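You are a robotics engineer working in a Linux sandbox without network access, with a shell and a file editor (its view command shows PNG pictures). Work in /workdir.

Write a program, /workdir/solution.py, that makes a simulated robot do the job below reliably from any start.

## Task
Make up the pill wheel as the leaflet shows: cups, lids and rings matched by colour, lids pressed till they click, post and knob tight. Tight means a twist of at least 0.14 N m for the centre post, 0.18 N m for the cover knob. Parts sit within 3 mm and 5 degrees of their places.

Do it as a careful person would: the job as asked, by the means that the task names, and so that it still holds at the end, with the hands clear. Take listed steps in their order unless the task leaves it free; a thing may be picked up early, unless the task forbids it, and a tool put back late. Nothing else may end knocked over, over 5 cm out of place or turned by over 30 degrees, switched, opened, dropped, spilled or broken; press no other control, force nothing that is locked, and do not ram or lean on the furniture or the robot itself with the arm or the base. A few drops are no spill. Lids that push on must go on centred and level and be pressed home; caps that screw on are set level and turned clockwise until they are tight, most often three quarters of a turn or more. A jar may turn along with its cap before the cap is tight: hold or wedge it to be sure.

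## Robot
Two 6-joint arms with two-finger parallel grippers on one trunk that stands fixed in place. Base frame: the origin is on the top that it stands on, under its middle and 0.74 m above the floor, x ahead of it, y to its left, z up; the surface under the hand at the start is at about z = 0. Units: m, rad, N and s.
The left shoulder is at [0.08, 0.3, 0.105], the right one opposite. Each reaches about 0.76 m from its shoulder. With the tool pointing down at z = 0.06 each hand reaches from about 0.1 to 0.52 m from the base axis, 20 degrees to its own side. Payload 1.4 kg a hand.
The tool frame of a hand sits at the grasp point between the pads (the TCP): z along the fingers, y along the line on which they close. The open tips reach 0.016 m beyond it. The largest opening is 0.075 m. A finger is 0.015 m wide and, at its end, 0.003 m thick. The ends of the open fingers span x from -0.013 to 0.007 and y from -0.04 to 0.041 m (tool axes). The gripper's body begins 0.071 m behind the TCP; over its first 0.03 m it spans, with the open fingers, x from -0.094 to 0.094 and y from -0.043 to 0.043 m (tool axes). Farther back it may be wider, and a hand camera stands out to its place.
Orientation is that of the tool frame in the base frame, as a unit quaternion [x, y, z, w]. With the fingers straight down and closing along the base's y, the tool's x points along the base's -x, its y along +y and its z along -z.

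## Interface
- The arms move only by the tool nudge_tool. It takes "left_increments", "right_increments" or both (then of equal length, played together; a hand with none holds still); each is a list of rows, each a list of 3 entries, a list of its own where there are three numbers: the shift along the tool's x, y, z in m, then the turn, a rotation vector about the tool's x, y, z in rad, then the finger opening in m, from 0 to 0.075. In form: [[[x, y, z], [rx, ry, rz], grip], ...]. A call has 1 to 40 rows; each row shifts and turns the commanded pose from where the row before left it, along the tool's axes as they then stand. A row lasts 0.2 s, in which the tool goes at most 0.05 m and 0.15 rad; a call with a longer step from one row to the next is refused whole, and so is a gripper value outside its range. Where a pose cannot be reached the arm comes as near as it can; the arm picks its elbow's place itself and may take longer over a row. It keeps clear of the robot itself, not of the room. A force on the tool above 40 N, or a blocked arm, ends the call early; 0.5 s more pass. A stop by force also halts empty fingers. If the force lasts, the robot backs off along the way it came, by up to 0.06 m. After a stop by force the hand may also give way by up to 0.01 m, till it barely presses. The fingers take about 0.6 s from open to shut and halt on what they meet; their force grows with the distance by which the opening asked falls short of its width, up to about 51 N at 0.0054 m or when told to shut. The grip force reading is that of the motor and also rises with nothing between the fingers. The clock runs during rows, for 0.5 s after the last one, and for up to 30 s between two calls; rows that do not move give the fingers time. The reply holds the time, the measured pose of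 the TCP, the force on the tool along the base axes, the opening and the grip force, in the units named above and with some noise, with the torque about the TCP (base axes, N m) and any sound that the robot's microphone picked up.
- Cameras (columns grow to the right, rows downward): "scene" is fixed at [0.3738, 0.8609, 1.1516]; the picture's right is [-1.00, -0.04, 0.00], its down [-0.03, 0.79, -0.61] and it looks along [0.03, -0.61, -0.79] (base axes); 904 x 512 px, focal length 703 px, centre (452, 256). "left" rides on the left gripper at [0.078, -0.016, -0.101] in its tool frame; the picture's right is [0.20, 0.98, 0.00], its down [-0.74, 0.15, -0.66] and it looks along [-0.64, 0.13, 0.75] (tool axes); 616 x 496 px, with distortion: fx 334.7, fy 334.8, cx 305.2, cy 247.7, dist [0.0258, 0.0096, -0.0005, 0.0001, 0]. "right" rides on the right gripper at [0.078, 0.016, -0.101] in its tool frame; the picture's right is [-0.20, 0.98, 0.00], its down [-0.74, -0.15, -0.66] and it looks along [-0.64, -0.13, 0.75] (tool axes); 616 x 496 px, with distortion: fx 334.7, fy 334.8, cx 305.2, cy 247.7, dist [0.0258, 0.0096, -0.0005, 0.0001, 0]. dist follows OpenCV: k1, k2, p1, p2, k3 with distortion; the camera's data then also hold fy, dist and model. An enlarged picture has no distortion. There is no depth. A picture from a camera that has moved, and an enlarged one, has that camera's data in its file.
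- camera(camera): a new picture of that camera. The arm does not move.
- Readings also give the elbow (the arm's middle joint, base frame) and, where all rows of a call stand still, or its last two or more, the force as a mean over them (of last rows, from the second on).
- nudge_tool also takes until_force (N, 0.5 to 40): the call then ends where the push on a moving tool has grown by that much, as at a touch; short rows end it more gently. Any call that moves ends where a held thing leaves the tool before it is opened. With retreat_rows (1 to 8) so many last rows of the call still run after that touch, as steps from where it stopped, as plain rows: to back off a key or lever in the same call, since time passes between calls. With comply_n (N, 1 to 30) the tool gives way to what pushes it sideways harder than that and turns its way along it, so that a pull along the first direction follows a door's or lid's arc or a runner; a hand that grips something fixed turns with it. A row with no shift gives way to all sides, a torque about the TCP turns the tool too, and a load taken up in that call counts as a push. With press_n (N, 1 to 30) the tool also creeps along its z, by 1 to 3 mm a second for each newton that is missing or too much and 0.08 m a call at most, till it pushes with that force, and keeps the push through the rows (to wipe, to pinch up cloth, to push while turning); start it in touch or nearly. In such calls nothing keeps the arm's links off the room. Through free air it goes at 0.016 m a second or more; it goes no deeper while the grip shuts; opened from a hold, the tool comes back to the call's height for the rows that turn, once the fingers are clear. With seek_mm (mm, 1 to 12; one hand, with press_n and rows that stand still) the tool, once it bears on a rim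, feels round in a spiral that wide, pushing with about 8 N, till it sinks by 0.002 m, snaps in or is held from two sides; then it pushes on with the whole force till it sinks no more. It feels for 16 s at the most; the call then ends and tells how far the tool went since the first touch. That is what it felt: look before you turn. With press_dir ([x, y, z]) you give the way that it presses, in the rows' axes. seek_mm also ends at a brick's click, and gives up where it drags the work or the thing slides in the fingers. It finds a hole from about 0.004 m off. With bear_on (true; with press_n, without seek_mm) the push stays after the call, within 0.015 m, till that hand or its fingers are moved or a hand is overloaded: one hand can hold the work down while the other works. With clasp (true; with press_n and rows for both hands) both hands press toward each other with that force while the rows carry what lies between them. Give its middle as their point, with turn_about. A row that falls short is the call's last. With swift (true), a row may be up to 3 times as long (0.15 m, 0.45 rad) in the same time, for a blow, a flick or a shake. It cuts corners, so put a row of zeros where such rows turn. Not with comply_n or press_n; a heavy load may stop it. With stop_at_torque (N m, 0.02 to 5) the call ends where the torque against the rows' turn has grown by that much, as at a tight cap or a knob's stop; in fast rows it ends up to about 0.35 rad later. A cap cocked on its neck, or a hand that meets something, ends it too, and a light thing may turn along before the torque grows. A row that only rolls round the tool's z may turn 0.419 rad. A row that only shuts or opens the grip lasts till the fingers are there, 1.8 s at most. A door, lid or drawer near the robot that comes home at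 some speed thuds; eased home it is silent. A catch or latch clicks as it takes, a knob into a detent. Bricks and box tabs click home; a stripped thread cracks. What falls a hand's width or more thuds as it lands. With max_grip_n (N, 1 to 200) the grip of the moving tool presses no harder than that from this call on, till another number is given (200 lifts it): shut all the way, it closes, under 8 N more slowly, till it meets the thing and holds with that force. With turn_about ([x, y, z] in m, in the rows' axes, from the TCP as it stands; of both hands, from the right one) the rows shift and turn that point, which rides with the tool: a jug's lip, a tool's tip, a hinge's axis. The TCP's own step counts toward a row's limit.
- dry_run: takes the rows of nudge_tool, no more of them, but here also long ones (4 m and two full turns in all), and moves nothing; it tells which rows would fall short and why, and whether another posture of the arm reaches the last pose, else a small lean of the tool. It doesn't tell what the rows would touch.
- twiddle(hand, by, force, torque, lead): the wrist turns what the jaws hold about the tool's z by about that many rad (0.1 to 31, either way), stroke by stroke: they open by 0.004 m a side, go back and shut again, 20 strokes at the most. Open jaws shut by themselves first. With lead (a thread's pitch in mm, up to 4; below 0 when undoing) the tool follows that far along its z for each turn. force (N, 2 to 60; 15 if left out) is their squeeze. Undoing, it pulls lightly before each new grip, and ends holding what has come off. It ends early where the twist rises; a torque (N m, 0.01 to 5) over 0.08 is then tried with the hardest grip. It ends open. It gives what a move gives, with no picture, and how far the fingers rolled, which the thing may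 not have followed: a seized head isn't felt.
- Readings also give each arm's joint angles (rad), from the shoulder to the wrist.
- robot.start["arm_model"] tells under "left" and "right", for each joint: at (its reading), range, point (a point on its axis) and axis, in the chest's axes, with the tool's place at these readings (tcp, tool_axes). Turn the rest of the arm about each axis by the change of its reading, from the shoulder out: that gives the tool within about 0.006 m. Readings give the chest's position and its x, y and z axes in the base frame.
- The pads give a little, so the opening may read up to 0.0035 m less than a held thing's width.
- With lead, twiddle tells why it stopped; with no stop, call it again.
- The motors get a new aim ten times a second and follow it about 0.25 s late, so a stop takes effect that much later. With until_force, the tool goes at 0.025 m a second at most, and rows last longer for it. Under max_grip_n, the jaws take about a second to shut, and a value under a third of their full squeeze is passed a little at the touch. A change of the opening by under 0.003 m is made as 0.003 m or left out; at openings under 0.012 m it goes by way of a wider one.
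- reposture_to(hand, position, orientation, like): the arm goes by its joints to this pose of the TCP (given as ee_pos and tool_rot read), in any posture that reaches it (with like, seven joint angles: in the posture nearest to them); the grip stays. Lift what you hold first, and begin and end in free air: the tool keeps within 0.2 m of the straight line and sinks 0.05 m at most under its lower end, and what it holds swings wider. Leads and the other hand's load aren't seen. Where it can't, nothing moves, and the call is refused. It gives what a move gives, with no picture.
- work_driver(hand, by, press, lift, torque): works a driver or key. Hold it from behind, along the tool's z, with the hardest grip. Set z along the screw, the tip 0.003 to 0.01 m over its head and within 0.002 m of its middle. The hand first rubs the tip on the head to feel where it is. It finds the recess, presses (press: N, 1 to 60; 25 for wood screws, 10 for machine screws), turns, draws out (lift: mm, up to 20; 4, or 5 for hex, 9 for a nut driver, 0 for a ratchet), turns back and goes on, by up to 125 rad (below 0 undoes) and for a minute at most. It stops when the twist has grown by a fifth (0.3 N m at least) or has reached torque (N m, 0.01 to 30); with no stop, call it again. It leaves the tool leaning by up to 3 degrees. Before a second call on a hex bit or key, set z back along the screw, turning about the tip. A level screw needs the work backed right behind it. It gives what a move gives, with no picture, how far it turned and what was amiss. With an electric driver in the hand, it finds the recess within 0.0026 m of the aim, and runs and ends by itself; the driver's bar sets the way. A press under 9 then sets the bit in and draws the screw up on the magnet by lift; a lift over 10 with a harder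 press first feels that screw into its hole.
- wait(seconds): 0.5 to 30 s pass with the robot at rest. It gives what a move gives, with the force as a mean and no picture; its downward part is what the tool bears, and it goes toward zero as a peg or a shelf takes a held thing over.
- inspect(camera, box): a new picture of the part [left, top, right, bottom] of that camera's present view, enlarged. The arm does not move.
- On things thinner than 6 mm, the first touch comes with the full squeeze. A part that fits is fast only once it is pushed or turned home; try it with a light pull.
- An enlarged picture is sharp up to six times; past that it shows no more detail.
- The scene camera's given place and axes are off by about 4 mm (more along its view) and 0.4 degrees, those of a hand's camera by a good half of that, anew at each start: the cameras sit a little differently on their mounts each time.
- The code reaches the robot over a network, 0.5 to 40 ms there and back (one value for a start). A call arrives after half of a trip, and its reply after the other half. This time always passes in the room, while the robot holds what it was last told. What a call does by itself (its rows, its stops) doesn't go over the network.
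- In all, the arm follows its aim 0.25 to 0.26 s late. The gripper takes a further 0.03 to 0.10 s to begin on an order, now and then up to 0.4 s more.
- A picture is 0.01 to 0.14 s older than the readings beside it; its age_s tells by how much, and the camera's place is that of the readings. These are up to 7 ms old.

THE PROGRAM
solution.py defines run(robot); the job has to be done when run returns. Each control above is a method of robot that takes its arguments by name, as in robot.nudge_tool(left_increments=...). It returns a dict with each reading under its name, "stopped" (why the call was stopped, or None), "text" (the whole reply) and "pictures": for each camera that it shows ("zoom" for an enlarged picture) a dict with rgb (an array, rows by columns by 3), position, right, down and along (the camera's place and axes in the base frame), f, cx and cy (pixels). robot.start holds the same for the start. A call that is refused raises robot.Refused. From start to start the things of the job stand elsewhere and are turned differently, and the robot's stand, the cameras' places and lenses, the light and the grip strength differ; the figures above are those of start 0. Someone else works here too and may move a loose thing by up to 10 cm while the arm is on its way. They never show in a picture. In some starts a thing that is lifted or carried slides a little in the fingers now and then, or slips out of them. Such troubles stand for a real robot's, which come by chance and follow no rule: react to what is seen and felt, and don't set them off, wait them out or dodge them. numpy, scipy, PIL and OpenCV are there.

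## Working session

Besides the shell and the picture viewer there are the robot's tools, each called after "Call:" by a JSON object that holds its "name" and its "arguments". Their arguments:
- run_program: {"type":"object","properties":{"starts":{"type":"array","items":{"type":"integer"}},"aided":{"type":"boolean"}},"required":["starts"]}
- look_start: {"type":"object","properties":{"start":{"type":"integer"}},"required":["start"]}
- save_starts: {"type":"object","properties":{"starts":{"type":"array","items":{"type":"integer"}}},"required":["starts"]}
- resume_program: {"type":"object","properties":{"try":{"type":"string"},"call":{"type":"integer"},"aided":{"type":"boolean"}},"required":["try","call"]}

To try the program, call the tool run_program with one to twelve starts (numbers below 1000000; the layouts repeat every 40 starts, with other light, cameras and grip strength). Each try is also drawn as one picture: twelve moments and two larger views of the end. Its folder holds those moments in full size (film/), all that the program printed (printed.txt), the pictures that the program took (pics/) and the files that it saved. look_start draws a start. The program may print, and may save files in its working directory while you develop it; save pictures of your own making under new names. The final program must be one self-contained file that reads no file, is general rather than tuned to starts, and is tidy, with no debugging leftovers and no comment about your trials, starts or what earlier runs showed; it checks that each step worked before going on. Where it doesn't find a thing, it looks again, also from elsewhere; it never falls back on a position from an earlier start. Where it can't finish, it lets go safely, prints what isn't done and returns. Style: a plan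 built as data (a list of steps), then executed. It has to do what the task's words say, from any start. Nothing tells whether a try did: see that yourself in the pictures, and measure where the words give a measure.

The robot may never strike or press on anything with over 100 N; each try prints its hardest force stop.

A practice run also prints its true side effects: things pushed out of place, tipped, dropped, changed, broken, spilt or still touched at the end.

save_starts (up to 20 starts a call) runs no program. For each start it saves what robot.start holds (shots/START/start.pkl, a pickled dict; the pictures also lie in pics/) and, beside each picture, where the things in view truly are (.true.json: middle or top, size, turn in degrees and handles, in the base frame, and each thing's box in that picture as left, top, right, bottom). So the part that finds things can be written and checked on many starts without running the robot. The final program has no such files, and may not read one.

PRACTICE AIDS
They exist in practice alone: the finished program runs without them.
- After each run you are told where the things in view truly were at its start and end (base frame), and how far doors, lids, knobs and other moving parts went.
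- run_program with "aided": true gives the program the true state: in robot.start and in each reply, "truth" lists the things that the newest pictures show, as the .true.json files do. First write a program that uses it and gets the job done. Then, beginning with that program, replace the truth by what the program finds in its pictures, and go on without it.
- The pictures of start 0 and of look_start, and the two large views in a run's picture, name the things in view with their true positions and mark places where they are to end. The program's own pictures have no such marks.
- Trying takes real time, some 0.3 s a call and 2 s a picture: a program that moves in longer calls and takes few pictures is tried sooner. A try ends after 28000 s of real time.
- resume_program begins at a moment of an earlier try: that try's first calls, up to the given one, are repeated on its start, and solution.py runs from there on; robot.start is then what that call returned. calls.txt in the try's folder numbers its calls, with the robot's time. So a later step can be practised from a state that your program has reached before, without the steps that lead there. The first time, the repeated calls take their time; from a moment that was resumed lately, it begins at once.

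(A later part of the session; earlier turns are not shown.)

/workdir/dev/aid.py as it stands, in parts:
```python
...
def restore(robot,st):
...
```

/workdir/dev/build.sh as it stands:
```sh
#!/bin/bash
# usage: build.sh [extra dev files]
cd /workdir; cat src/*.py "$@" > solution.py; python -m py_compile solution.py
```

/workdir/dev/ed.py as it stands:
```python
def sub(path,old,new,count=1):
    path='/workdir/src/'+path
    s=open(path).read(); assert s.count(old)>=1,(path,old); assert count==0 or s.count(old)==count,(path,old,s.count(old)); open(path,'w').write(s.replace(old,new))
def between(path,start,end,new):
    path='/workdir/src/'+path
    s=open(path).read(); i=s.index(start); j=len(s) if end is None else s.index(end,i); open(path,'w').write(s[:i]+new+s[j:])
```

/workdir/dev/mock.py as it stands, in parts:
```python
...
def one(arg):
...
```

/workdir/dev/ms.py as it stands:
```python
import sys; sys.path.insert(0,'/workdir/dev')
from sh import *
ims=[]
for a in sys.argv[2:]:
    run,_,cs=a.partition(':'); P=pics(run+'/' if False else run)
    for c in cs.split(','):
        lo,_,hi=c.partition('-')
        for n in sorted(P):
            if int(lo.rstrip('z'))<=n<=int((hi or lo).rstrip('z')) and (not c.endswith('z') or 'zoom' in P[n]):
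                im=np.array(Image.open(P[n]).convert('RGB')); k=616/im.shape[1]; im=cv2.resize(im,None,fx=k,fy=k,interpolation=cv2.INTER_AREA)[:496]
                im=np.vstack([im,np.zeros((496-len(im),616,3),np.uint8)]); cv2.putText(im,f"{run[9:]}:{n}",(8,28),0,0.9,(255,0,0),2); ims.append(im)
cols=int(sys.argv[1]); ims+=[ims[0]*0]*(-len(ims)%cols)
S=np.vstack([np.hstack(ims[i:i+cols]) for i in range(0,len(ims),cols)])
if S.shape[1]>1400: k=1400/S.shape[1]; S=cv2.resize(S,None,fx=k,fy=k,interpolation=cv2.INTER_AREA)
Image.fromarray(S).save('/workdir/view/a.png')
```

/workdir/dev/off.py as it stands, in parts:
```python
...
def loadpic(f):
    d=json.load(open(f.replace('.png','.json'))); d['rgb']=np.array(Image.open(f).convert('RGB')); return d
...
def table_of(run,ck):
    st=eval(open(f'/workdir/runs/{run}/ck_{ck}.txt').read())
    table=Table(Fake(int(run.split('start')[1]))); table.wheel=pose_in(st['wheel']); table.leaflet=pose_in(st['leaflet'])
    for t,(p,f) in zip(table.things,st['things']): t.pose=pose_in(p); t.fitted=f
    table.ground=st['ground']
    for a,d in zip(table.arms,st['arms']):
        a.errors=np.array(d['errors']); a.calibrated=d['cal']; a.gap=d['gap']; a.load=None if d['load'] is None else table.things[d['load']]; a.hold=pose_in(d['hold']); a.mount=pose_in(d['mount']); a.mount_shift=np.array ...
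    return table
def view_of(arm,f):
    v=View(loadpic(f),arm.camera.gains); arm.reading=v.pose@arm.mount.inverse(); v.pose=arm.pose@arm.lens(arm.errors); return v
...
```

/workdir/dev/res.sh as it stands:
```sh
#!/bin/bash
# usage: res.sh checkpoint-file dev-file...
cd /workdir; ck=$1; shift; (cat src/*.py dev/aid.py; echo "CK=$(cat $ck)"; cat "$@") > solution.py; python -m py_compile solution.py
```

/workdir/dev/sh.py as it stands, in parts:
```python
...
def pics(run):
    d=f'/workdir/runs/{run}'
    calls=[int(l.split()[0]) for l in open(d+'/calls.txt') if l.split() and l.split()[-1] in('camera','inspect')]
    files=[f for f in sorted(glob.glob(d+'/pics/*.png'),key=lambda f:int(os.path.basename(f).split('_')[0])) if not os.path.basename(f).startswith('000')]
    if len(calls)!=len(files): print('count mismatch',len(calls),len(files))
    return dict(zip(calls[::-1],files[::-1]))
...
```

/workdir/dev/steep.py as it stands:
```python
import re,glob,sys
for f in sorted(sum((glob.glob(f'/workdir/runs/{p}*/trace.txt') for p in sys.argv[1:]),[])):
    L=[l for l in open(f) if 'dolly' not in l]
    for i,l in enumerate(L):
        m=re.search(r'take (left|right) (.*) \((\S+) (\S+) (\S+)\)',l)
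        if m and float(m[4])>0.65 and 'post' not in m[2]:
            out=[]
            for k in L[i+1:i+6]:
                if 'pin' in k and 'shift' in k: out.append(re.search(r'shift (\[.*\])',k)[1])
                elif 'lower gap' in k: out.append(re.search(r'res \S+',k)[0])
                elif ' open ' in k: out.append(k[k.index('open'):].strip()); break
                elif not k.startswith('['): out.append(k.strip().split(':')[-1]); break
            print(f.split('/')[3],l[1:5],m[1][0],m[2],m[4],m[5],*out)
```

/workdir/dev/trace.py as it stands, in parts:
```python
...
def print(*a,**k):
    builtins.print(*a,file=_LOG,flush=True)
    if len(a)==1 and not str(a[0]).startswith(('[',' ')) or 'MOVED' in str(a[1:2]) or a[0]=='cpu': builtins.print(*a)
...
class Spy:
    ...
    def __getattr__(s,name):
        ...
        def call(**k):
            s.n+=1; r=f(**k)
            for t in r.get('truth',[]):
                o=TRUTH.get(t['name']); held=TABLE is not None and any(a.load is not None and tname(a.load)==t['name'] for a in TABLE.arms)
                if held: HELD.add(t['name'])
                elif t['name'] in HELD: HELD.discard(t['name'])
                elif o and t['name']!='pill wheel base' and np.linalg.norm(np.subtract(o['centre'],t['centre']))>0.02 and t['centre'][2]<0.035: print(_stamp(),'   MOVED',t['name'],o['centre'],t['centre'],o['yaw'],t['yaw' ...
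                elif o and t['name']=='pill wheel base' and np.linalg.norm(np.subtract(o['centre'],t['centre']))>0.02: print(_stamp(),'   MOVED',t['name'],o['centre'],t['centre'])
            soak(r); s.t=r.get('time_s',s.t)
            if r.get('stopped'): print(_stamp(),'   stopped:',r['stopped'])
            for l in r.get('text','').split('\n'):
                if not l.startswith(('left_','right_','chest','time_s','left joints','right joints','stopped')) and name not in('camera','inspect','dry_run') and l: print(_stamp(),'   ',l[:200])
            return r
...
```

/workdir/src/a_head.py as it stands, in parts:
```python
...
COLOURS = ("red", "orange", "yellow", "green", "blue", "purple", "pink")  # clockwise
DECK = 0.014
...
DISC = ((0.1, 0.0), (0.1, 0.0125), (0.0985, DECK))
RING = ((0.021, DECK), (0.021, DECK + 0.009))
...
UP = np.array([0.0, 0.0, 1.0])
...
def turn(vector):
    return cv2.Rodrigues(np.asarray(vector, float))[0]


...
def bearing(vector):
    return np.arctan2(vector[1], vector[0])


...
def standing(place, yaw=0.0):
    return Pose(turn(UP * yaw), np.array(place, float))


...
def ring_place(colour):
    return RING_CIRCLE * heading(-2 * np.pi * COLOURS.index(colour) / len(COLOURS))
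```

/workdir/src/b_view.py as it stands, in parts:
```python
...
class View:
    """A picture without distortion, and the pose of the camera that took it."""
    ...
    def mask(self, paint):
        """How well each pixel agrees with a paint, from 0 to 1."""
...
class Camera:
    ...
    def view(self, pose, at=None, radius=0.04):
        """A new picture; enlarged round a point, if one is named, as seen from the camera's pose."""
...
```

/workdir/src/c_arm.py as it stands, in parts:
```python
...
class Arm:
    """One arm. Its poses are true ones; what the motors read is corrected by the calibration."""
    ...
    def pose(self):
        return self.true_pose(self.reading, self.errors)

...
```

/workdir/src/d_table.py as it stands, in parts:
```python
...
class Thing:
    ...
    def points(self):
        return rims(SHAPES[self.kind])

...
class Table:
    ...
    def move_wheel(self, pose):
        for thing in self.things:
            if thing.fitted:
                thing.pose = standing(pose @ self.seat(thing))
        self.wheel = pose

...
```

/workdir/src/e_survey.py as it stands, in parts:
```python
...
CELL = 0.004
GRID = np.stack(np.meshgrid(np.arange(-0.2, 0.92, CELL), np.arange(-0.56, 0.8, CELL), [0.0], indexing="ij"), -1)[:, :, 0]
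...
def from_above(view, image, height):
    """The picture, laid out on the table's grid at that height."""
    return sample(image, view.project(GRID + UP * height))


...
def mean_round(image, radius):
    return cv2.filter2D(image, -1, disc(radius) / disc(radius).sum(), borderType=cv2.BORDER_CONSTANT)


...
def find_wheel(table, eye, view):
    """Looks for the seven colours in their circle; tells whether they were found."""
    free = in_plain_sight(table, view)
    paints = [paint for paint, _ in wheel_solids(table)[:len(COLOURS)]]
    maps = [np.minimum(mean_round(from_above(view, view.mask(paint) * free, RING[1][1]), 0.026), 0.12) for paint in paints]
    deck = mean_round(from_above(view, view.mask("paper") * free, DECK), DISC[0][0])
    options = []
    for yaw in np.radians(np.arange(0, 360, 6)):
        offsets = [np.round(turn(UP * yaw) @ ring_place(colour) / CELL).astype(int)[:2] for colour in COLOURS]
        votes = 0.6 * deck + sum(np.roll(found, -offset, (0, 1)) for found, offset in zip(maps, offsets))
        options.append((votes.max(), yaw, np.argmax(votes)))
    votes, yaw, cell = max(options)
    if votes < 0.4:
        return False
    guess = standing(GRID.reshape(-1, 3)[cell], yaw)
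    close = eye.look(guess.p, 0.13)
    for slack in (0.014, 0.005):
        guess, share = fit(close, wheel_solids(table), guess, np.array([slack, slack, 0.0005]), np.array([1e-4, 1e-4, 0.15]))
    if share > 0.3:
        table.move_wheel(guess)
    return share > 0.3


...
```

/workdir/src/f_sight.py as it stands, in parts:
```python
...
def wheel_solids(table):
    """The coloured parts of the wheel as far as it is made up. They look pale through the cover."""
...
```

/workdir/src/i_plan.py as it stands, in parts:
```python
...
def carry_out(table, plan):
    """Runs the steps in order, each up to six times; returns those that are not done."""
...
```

```bash
cd /workdir && OMP_NUM_THREADS=1 python dev/mock.py plain 3 15 25 31 10 14 2>&1 | cut -c1-300; cat > dev/x_knob.py <<'EOF'
def _run(robot):
    table=restore(robot,CK)
    print([a[2] for a in carry_out(table,[(screw_tight,table.knob,'knob'),(withdraw,table.left,'away')])])
EOF
dev/res.sh runs/047_start3135/ck_knob.txt dev/trace.py dev/x_knob.py
```

```text
 3 ok   r=0.34 takes=27 rows=2840 dry=135 clear=-1 tilt=11 lim=0 126s blulid:r-14/8 
15 ok   r=0.42 takes=25 rows=2063 dry=118 clear=10 tilt=10 lim=0 71s yelcup:l46/27 clecov:l68/18 
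25 ok   r=0.40 takes=24 rows=1942 dry=113 clear=10 tilt=11 lim=0 46s yelcup:l58/14 grecup:l60/10 clecov:l69/17 
31 ok   r=0.40 takes=27 rows=2342 dry=131 clear=10 tilt=11 lim=0 87s grepos:r-34/8 clecov:l69/17 
10 ok   r=0.20 takes=21 rows=1695 dry=100 clear=10 tilt=10 lim=0 22s  
14 ok   r=0.41 takes=22 rows=1926 dry=105 clear=10 tilt=10 lim=0 37s blulid:l0/6 clecov:l48/18 
```

Call:
{"name": "resume_program", "arguments": {"try": "047_start3135", "call": 1258, "aided": true}}

```text
start 3135: the program ran to its end; ended at 1936 s after 298 calls; force stops 0; side effects: none; picture: runs/048_start3135/film.png
truly, at the start (base frame, m): pill wheel base middle [0.438, 0.114, 0.013], turned -134.0 degrees; red pill cup middle [0.567, 0.234, 0.014], turned 163.0 degrees; orange pill cup middle [0.61, 0.343, 0.014], turned -35.0 degrees; yellow pill cup middle [0.707, 0.373, 0.014], turned -60.0 degrees; green pill cup middle [0.49, 0.486, 0.014], turned 99.0 degrees; blue pill cup middle [0.367, 0.316, 0.014], turned 127.0 degrees; purple pill cup middle [0.642, 0.279, 0.014], turned 7.0 degrees; pink pill cup middle [0.491, 0.313, 0.014], turned -100.0 degrees; clear cover middle [0.784, 0.178, 0.029], turned -1.0 degrees; red cup lid middle [0.133, 0.001, 0.006], turned -124.0 degrees; orange cup lid middle [0.239, -0.141, 0.006], turned -82.0 degrees; yellow cup lid middle [0.287, 0.008, 0.006], turned -138.0 degrees; green cup lid middle [0.177, -0.055, 0.006], turned 134.0 degrees; blue cup lid middle [0.126, -0.172, 0.006], turned 80.0 degrees; purple cup lid middle [0.144, 0.132, 0.006], turned 65.0 degrees; pink cup lid middle [0.339, -0.02, 0.006], turned -138.0 degrees
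truly, at the end (base frame, m): pill wheel base middle [0.416, 0.099, 0.013], turned -158.0 degrees; red pill cup middle [0.395, 0.152, 0.028], turned -174.0 degrees; orange pill cup middle [0.445, 0.149, 0.028], turned -41.0 degrees; yellow pill cup middle [0.474, 0.107, 0.028], turned -15.0 degrees; green pill cup middle [0.46, 0.059, 0.028], turned -166.0 degrees; blue pill cup middle [0.413, 0.04, 0.028], turned -8.0 degrees; purple pill cup middle [0.369, 0.065, 0.028], turned -28.0 degrees; pink pill cup middle [0.361, 0.115, 0.028], turned -162.0 degrees; clear cover middle [0.417, 0.098, 0.045], turned 12.0 degrees; red cup lid middle [0.395, 0.152, 0.042], turned -52.0 degrees; orange cup lid middle [0.445, 0.149, 0.042], turned 60.0 degrees; yellow cup lid middle [0.474, 0.107, 0.042], turned -1.0 degrees; green cup lid middle [0.46, 0.059, 0.042], turned 59.0 degrees; blue cup lid middle [0.413, 0.04, 0.042], turned -64.0 degrees; purple cup lid middle [0.369, 0.065, 0.042], turned 68.0 degrees; pink cup lid middle [0.361, 0.115, 0.042], turned 178.0 degrees
knob: the wheel is not where it was
knob: not found: the wheel
cpu 49 calls 1472 time 1936.4
```

```bash
cd /workdir && cut -c1-200 runs/048_start3135/trace.txt | grep -v barred | head -50; grep -n -E "camera|inspect" runs/048_start3135/calls.txt | awk -F'[: ]' '$2>1258' | head -20 | tr '\n' ';'; python dev/ms.py 3 048_start3135:1263-1280
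```

```text
[1178 1640.3s] screw_tight knob
[1181 1642.7s]    -> track failed
[1181 1642.7s]  refind_wheel left
knob: the wheel is not where it was
[1185 1642.7s] recover
[1185 1642.7s]  find_all None
[1185 1642.7s]   search [0.44 0.11 0.  ]
knob: not found: the wheel
[1396 1872.3s] recover
[1396 1872.3s]  find_all None
[1396 1872.3s]   search [0.44 0.11 0.  ]
[1445 1904.0s]    -> missing []
[1445 1904.0s] screw_tight knob
[1453 1914.2s]    -> lower gap 7 res 0.11 [[0,0,-1],[-1,1,2],[0,0,-1],[0,-1,-2],[0,1,0]]
[1456 1916.8s]    stopped: stopped in row 2 (left hand): the torque grew by the amount asked; the commanded pose is now the measured one
[1456 1916.8s]    -> stroke z 94.9 -> 94.9 off 2.6 wheel 120.1 -0.17 [2.4, 0.7, 1.9] 0.0289 True
[1465 1925.9s]    stopped: stopped in row 3 (left hand): the torque grew by the amount asked; the commanded pose is now the measured one
[1465 1925.9s]    -> stroke z 95.6 -> 95.8 off 4.8 wheel 116.4 -0.09 [-0.2, 0.5, -0.6] 0.0288 True
[1470 1929.5s]    -> height -0.3 truth [[0.073, 0.091], 0]
[]
cpu 49 calls 1472 time 1936.4
1260:1260 1640.3 s camera;1261:1261 1640.4 s camera;1262:1262 1640.4 s camera;1265:1265 1642.7 s camera;1266:1266 1643.1 s camera;1267:1267 1643.5 s inspect;1268:1268 1644.1 s camera;1269:1269 1644.5 s inspect;1270:1270 1645.1 s camera;1271:1271 1645.5 s inspect;1274:1274 1653.5 s camera;1275:1275 1653.8 s inspect;1279:1279 1660.3 s camera;1280:1280 1660.7 s inspect;1284:1284 1663.4 s camera;1285:1285 1663.7 s inspect;1289:1289 1666.3 s camera;1290:1290 1666.6 s inspect;1294:1294 1669.3 s camera;1295:1295 1669.6 s inspect;count mismatch 429 107
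```

View /workdir/view/a.png

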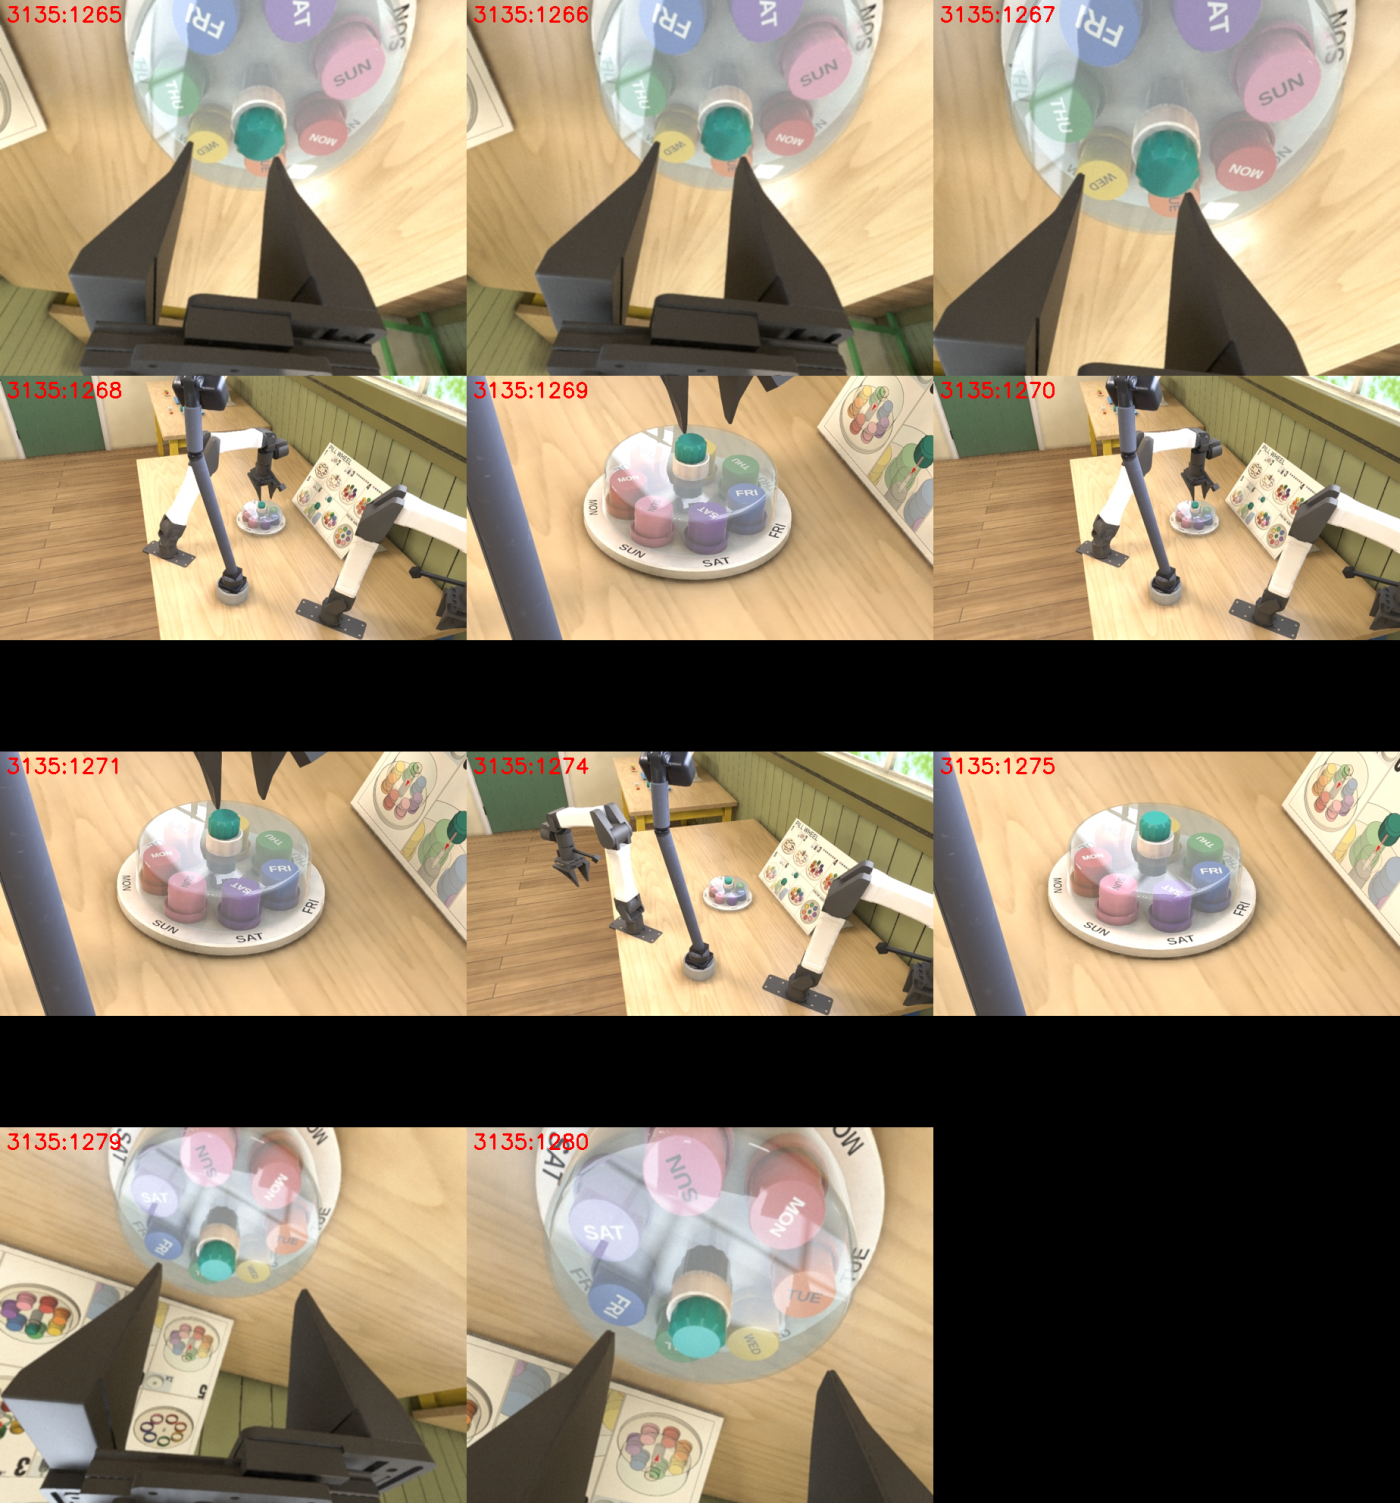

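```bash
cd /workdir && cat > dev/refind.py <<'EOF'
exec(open('/workdir/dev/off.py').read())
run='048_start3135'; P=pics(run); ns=sorted(P)
ok=0;tot=0
for n in ns:
    if n+1 in P and 'zoom' in P[n+1] and 'zoom' not in P[n] and n<1530:
        table=table_of('047_start3135','knob') if tot==0 else table
        table.wheel=None; name=P[n].split('_')[-1][:-4]
        arm={'left':table.left,'right':table.right}.get(name)
        vs=[view_of(arm,P[k]) if arm else View(loadpic(P[k])) for k in (n,n+1)]
        class Eye:
            def look(s,at,r): s.at=at; return vs[1]
        e=Eye(); e.at=None; SH=[]
        _f=globals().setdefault('_fit0',fit)
        def fit(*a,**k):
            r=_fit0(*a,**k); SH.append(r); return r
        r=find_wheel(table,e,vs[0]); tot+=1; ok+=r
        print(n,name,r,e.at is not None and e.at*1000,[(p.p*1000,round(np.degrees(bearing(p.R[:,0]))),round(float(s),2)) for p,s in SH[-1:]])
print(ok,tot)
EOF
OMP_NUM_THREADS=1 python dev/refind.py
```

```text
count mismatch 429 107
1266 left False [432. 140.   0.] [(array([427.14, 140.82,  -0.03]), 127, 0.08)]
1268 scene True [424. 108.   0.] [(array([419.25, 107.07,   0.8 ]), 120, 0.47)]
1270 scene True [412. 108.   0.] [(array([419.45, 107.3 ,   0.5 ]), 120, 0.45)]
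1274 scene True [424. 108.   0.] [(array([419.48, 107.16,   0.81]), 120, 0.51)]
1279 left False [444. 104.   0.] [(array([445.62, 103.18,   0.76]), 94, 0.22)]
1284 left False [448. 112.   0.] [(array([447.33, 115.63,  -0.24]), 102, 0.08)]
1289 left False [432. 120.   0.] [(array([436.75, 122.11,   0.31]), 97, 0.15)]
1294 left False [448. 112.   0.] [(array([445.04, 117.02,   0.03]), 92, 0.07)]
1299 left False [476. 120.   0.] [(array([490.64, 116.94,   0.03]), 82, 0.1)]
1304 left False [496. 444.   0.] [(array([496., 444.,   0.]), 24, 0.0)]
1309 left False [448.  72.   0.] [(array([451.59,  64.11,  -0.04]), 135, 0.07)]
1314 left False [436. 112.   0.] [(array([434.46, 109.56,  -0.37]), 110, 0.14)]
1319 left True [428.  96.   0.] [(array([418.62, 106.49,   1.38]), 120, 0.71)]
1324 left True [416. 108.   0.] [(array([419.44, 108.29,   1.13]), 120, 0.63)]
1329 left False [440. 220.   0.] [(array([450.72, 221.53,  -0.01]), -157, 0.07)]
1342 left False [524.  44.   0.] [(array([521.47,  40.49,  -0.11]), -29, 0.06)]
1347 left False [308.   0.   0.] [(array([333.22,   2.75,   0.04]), -65, 0.03)]
1352 left True [412. 112.   0.] [(array([419.53, 107.25,  -0.18]), 120, 0.57)]
1365 left False [312. 524.   0.] [(array([323.05, 512.71,  -0.04]), -131, 0.02)]
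1370 left False [264. 268.   0.] [(array([271.56, 257.69,   0.03]), 2, 0.07)]
1375 left False [100.  56.   0.] [(array([100.,  56.,   0.]), 78, 0.0)]
1380 left False [ 36. -36.   0.] [(array([ 30.22, -45.39,  -0.01]), 86, 0.06)]
1385 left False [116.  24.   0.] [(array([116.,  24.,   0.]), 54, 0.0)]
1390 left False [132.  84.   0.] [(array([132.,  84.,   0.]), 18, 0.0)]
1401 right False [728. 676.   0.] [(array([728., 676.,   0.]), -84, 0.0)]
1406 right False [252. 744.   0.] [(array([252., 744.,   0.]), 168, 0.0)]
1411 right False [104. 736.   0.] [(array([105.53, 730.44,  -0.08]), -136, 0.05)]
1423 left False [420. 652.   0.] [(array([409.02, 648.61,   0.02]), -155, 0.04)]
1439 right False [636. 696.   0.] [(array([636., 696.,   0.]), -78, 0.0)]
1462 left False [348. 624.   0.] [(array([350.74, 632.35,   0.  ]), 12, 0.04)]
1481 scene True [424. 108.   0.] [(array([419.38, 107.17,   0.81]), 120, 0.48)]
1483 scene True [424. 108.   0.] [(array([419.36, 107.18,   0.83]), 120, 0.48)]
1488 left False [444. 104.   0.] [(array([446.1 , 103.95,   0.6 ]), 94, 0.22)]
1493 left False [456. 112.   0.] [(array([451.34, 113.79,  -0.12]), 135, 0.06)]
1498 left False [424. 124.   0.] [(array([426.53, 119.23,  -0.02]), 105, 0.08)]
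1503 left False [444. 112.   0.] [(array([441.43, 119.11,   0.16]), 90, 0.09)]
1508 left False [472. 120.   0.] [(array([486.59, 123.33,   0.17]), 90, 0.09)]
1513 left False [476. 136.   0.] [(array([482.58, 146.04,   0.01]), 167, 0.05)]
1518 left False [448.  72.   0.] [(array([443.69,  62.84,   0.14]), 126, 0.15)]
1523 left False [420.  92.   0.] [(array([413.46,  88.66,  -0.12]), 141, 0.15)]
1528 left True [424.  92.   0.] [(array([418.89, 106.37,   1.38]), 120, 0.67)]
9 41
```

```bash
cd /workdir && cat > /tmp/e.py <<'EOF'
exec(open('/workdir/dev/ed.py').read())
sub('e_survey.py','''    paints = [paint for paint, _ in wheel_solids(table)[:len(COLOURS)]]
    maps = [np.minimum(mean_round(from_above(view, view.mask(paint) * free, RING[1][1]), 0.026), 0.12) for paint in paints]
''','''    tops = {paint: points[:, 2].max() for paint, points in wheel_solids(table)}
    maps = [np.minimum(mean_round(from_above(view, view.mask(paint) * free, top), 0.026), 0.12 + 8 * (top - RING[1][1]))
            for paint, top in tops.items()]
''')
EOF
python /tmp/e.py; OMP_NUM_THREADS=1 python dev/refind.py
```

```text
count mismatch 429 107
1266 left True [424. 116.   0.] [(array([419.39, 107.12,   1.31]), 120, 0.65)]
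1268 scene False [412.  84.   0.] [(array([421.09,  88.38,   0.06]), 125, 0.06)]
1270 scene False [412.  84.   0.] [(array([418.86,  88.36,   0.01]), 125, 0.05)]
1274 scene False [412.  84.   0.] [(array([415.12,  81.22,   0.01]), 128, 0.06)]
1279 left False [436. 124.   0.] [(array([438.88, 124.98,   1.02]), 94, 0.22)]
1284 left False [452. 116.   0.] [(array([441.87, 124.11,  -0.11]), 95, 0.1)]
1289 left False [440. 124.   0.] [(array([438.99, 124.27,   0.49]), 94, 0.17)]
1294 left False [432. 124.   0.] [(array([437.25, 123.31,   0.34]), 98, 0.15)]
1299 left False [516. 104.   0.] [(array([513.2 , 112.7 ,   0.01]), 15, 0.1)]
1304 left False [484. 140.   0.] [(array([481.47, 145.06,   0.01]), 164, 0.05)]
1309 left False [468. 112.   0.] [(array([480.1 , 104.96,  -0.02]), 49, 0.04)]
1314 left False [420.  88.   0.] [(array([428.52,  96.09,   0.1 ]), 117, 0.08)]
1319 left True [416. 104.   0.] [(array([418.62, 106.49,   1.38]), 120, 0.71)]
1324 left False [408. 124.   0.] [(array([402.13, 121.11,  -0.08]), 97, 0.13)]
1329 left False [436. 212.   0.] [(array([425.83, 219.78,   0.03]), -75, 0.08)]
1342 left False [524.  44.   0.] [(array([529.35,  43.51,  -0.09]), -38, 0.03)]
1347 left False [336.   0.   0.] [(array([333.76,   4.14,  -0.02]), -118, 0.06)]
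1352 left False [396. 112.   0.] [(array([398.03, 118.52,   0.19]), 97, 0.2)]
1365 left False [264. 480.   0.] [(array([266.53, 489.2 ,   0.04]), -118, 0.05)]
1370 left False [428. 124.   0.] [(array([432.66, 118.5 ,   0.  ]), 85, 0.18)]
1375 left False [384. 108.   0.] [(array([382.3 , 112.04,   0.07]), 159, 0.22)]
1380 left False [ 20. -24.   0.] [(array([ 15.27, -26.33,   0.09]), 95, 0.04)]
1385 left False [96. 24.  0.] [(array([81.74, 12.55, -0.01]), 40, 0.06)]
1390 left False [256. 116.   0.] [(array([266.94,  89.87,   0.09]), -2, 0.06)]
1401 right False [660. 564.   0.] [(array([660., 564.,   0.]), -60, 0.0)]
1406 right False [244. 712.   0.] [(array([244., 712.,   0.]), 150, 0.0)]
1411 right False [104. 732.   0.] [(array([107.14, 737.97,   0.07]), -169, 0.07)]
1423 left False [416. 632.   0.] [(array([415.87, 616.39,   0.01]), -144, 0.03)]
1439 right False [584. 608.   0.] [(array([584., 608.,   0.]), -60, 0.0)]
1462 left False [284. 608.   0.] [(array([288.21, 616.  ,   0.02]), 86, 0.02)]
1481 scene False [412.  84.   0.] [(array([418.2 ,  82.5 ,   0.04]), 132, 0.05)]
1483 scene False [412.  84.   0.] [(array([415.15,  80.73,  -0.01]), 128, 0.06)]
1488 left False [436. 124.   0.] [(array([439.15, 125.69,   1.06]), 94, 0.22)]
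1493 left False [452. 116.   0.] [(array([439.94, 125.82,   0.48]), 95, 0.17)]
1498 left False [440. 124.   0.] [(array([438.52, 124.39,   0.66]), 94, 0.17)]
1503 left False [432. 124.   0.] [(array([432.59, 121.69,   0.33]), 101, 0.12)]
1508 left False [512. 116.   0.] [(array([501.09, 123.75,   0.1 ]), 31, 0.15)]
1513 left False [480. 140.   0.] [(array([478.32, 144.43,  -0.02]), 125, 0.07)]
1518 left False [472. 108.   0.] [(array([481.61, 103.95,  -0.09]), 57, 0.09)]
1523 left False [412.  88.   0.] [(array([407.83,  88.35,   0.04]), 128, 0.07)]
1528 left True [416. 108.   0.] [(array([418.88, 106.37,   1.38]), 120, 0.67)]
3 41
```

```bash
cd /workdir && cat > /tmp/e.py <<'EOF'
exec(open('/workdir/dev/ed.py').read())
between('e_survey.py','''    tops = {paint''','''def candidates''','''    heights = {paint: (points[:, 2].max() + RING[1][1]) / 2 for paint, points in wheel_solids(table)}
    maps = [np.minimum(mean_round(from_above(view, view.mask(paint) * free, height), 0.026), 0.12) for paint, height in heights.items()]
    deck = mean_round(from_above(view, view.mask("paper") * free, DECK), DISC[0][0])
    options = []
    for yaw in np.radians(np.arange(0, 360, 6)):
        offsets = [np.round(turn(UP * yaw) @ ring_place(colour) / CELL).astype(int)[:2] for colour in COLOURS]
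        votes = 0.6 * deck + sum(np.roll(found, -offset, (0, 1)) for found, offset in zip(maps, offsets))
        options.append((votes.max(), yaw, np.argmax(votes)))
    guesses = [standing(GRID.reshape(-1, 3)[cell], yaw) for votes, yaw, cell in sorted(options, reverse=True)[:10] if votes > 0.4]
    close = eye.look(guesses[0].p, 0.13) if guesses else None
    for guess in guesses:
        for slack in (0.014, 0.01, 0.005):
            guess, share = fit(close, wheel_solids(table), guess, np.array([slack, slack, 0.0005]), np.array([1e-4, 1e-4, 0.15]))
        if share > 0.33:
            table.move_wheel(guess)
            return True
    return False


''')
EOF
python /tmp/e.py; time OMP_NUM_THREADS=1 python dev/refind.py
```

```text
count mismatch 429 107
1266 left False [432. 140.   0.] [(array([416.18, 126.44,   0.3 ]), 151, 0.09)]
1268 scene True [412. 104.   0.] [(array([418.65, 106.82,   1.24]), 120, 0.48)]
1270 scene True [412. 104.   0.] [(array([418.57, 106.83,   1.26]), 120, 0.49)]
1274 scene True [412. 104.   0.] [(array([418.85, 106.9 ,   1.25]), 120, 0.52)]
1279 left False [432. 108.   0.] [(array([431.74, 138.77,  -0.15]), 119, 0.05)]
1284 left False [456. 112.   0.] [(array([441.46, 124.61,  -0.13]), 95, 0.12)]
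1289 left True [424. 124.   0.] [(array([419.96, 106.63,   0.38]), 68, 0.33)]
1294 left False [436. 112.   0.] [(array([457.22, 115.72,  -0.56]), 73, 0.12)]
1299 left False [468.  96.   0.] [(array([506.57,  86.22,   0.05]), 10, 0.05)]
1304 left False [480. 428.   0.] [(array([504.26, 384.39,  -0.03]), 0, 0.03)]
1309 left False [432.  72.   0.] [(array([430.  ,  41.74,   0.31]), 51, 0.12)]
1314 left False [444. 104.   0.] [(array([470.7 , 118.41,   0.08]), 106, 0.08)]
1319 left True [412. 108.   0.] [(array([418.36, 106.6 ,   1.61]), 120, 0.69)]
1324 left True [416. 108.   0.] [(array([419.29, 108.31,   1.23]), 120, 0.63)]
1329 left False [432. 208.   0.] [(array([452.75, 221.77,   0.04]), -156, 0.05)]
1342 left False [524.  44.   0.] [(array([510.14,  33.16,   0.12]), -57, 0.06)]
1347 left False [304.  -4.   0.] [(array([322.68,  19.41,   0.12]), -80, 0.04)]
1352 left True [412. 116.   0.] [(array([419.59, 107.27,  -0.23]), 120, 0.56)]
1365 left False [272. 476.   0.] [(array([271.06, 477.35,   0.08]), -95, 0.04)]
1370 left False [264. 268.   0.] [(array([264.71, 274.2 ,  -0.01]), 87, 0.08)]
1375 left False [96. 68.  0.] [(array([136.,  96.,   0.]), -24, 0.0)]
1380 left False [116.  40.   0.] [(array([  1.6 , -66.28,   0.3 ]), 93, 0.06)]
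1385 left False [120.  24.   0.] [(array([122.67, -11.25,   0.05]), 16, 0.04)]
1390 left False [252. 144.   0.] [(array([136.,  88.,   0.]), 6, 0.0)]
1401 right False [700. 628.   0.] [(array([688., 616.,   0.]), -108, 0.0)]
1406 right False [256. 736.   0.] [(array([244., 736.,   0.]), 114, 0.0)]
1411 right False [100. 720.   0.] [(array([101.8 , 742.14,   0.28]), -175, 0.07)]
1423 left False [436. 632.   0.] [(array([401.19, 626.56,   0.03]), -163, 0.04)]
1439 right False [628. 680.   0.] [(array([612., 664.,   0.]), -108, 0.0)]
1462 left False [344. 616.   0.] [(array([263.08, 551.69,   0.09]), -158, 0.06)]
1481 scene True [412. 104.   0.] [(array([418.75, 106.91,   1.24]), 120, 0.5)]
1483 scene True [412. 104.   0.] [(array([418.76, 106.92,   1.26]), 120, 0.5)]
1488 left True [448. 116.   0.] [(array([420.27, 107.96,   0.98]), 120, 0.54)]
1493 left False [456. 112.   0.] [(array([446.43, 114.96,  -0.49]), 105, 0.11)]
1498 left True [432. 124.   0.] [(array([419.24, 107.04,   1.04]), 120, 0.41)]
1503 left False [440. 120.   0.] [(array([456.96, 115.84,  -0.35]), 73, 0.11)]
1508 left False [468.  96.   0.] [(array([503.99,  88.93,  -0.01]), 22, 0.09)]
1513 left False [468. 128.   0.] [(array([486.68, 130.71,  -0.01]), 115, 0.04)]
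1518 left False [436.  72.   0.] [(array([484.99,  90.62,   0.06]), 72, 0.1)]
1523 left False [416.  88.   0.] [(array([415.54, 110.04,  -0.06]), 99, 0.07)]
1528 left True [416. 108.   0.] [(array([418.64, 106.47,   1.58]), 120, 0.68)]
12 41
real	1m54.700s
user	1m54.587s
sys	0m0.256s
```

```bash
cd /workdir && cat > /tmp/e.py <<'EOF'
exec(open('/workdir/dev/ed.py').read())
between('e_survey.py','''    guesses = [standing(GRID''','''def candidates''','''    votes, yaw, cell = max(options)
    if votes < 0.4:
        return False
    guess = standing(GRID.reshape(-1, 3)[cell], yaw)
    close = eye.look(guess.p, 0.13)
    for slack in (0.014, 0.01, 0.005):
        guess, share = fit(close, wheel_solids(table), guess, np.array([slack, slack, 0.0004]), np.array([1e-4, 1e-4, 0.15]))
    if share > 0.3:
        table.move_wheel(guess)
    return share > 0.3


''')
EOF
python /tmp/e.py; OMP_NUM_THREADS=1 python dev/refind.py | grep -E "True|scene"; cat > /tmp/a.py <<'EOF'
import sys; sys.argv=sys.argv[:1]; exec(open('/workdir/dev/mock.py').read().split("if __name__")[0])
_p=Arm.play
def pl(self,rows,**o):
    c=STATE.get('clear',1); STATE['clear']=1; r=_p(self,rows,**o)
    if STATE['clear']<0.006:
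        import traceback; print('%.1f'%(STATE['clear']*1000),self.side,self.load,self.pose.p,[f.name for f in traceback.extract_stack()][3:],file=sys.stderr)
    STATE['clear']=min(c,STATE['clear']); return r
Arm.play=pl
print(one((3,'plain')))
EOF
OMP_NUM_THREADS=1 python /tmp/a.py
```

```text
1268 scene True [412. 104.   0.] [(array([419.26, 107.08,   0.79]), 120, 0.47)]
1270 scene True [412. 104.   0.] [(array([419.18, 107.08,   0.81]), 120, 0.47)]
1274 scene True [412. 104.   0.] [(array([419.49, 107.17,   0.8 ]), 120, 0.51)]
1319 left True [412. 108.   0.] [(array([418.56, 106.51,   1.43]), 120, 0.71)]
1481 scene True [412. 104.   0.] [(array([419.36, 107.17,   0.8 ]), 120, 0.48)]
1483 scene True [412. 104.   0.] [(array([419.37, 107.19,   0.82]), 120, 0.47)]
1528 left True [416. 108.   0.] [(array([418.82, 106.4 ,   1.43]), 120, 0.67)]
 3 ok   r=0.34 takes=27 rows=2840 dry=135 clear=-1 tilt=11 lim=0 94s blulid:r-14/8 -0.7 right None [-0.04 -0.26  0.06] ['place', 'bring', 'take', 'take', 'travel', 'go', 'go', 'follow', 'pl']
```

```bash
cd /workdir && sed -i "s/elif o and t\['name'\]!='pill wheel base' and/elif o and t['name']!='pill wheel base' and 'dolly' not in t['name'] and/" dev/trace.py && sed -i 's/(\\S+) (\\S+) (\\S+)\\)/(\\S+) (\\S+) (.+)\\)/' dev/steep.py && grep -n "re.search(r'take" dev/steep.py; dev/build.sh dev/aid.py dev/trace.py
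```

```text
5:        m=re.search(r'take (left|right) (.*) \((\S+) (\S+) (.+)\)',l)
```

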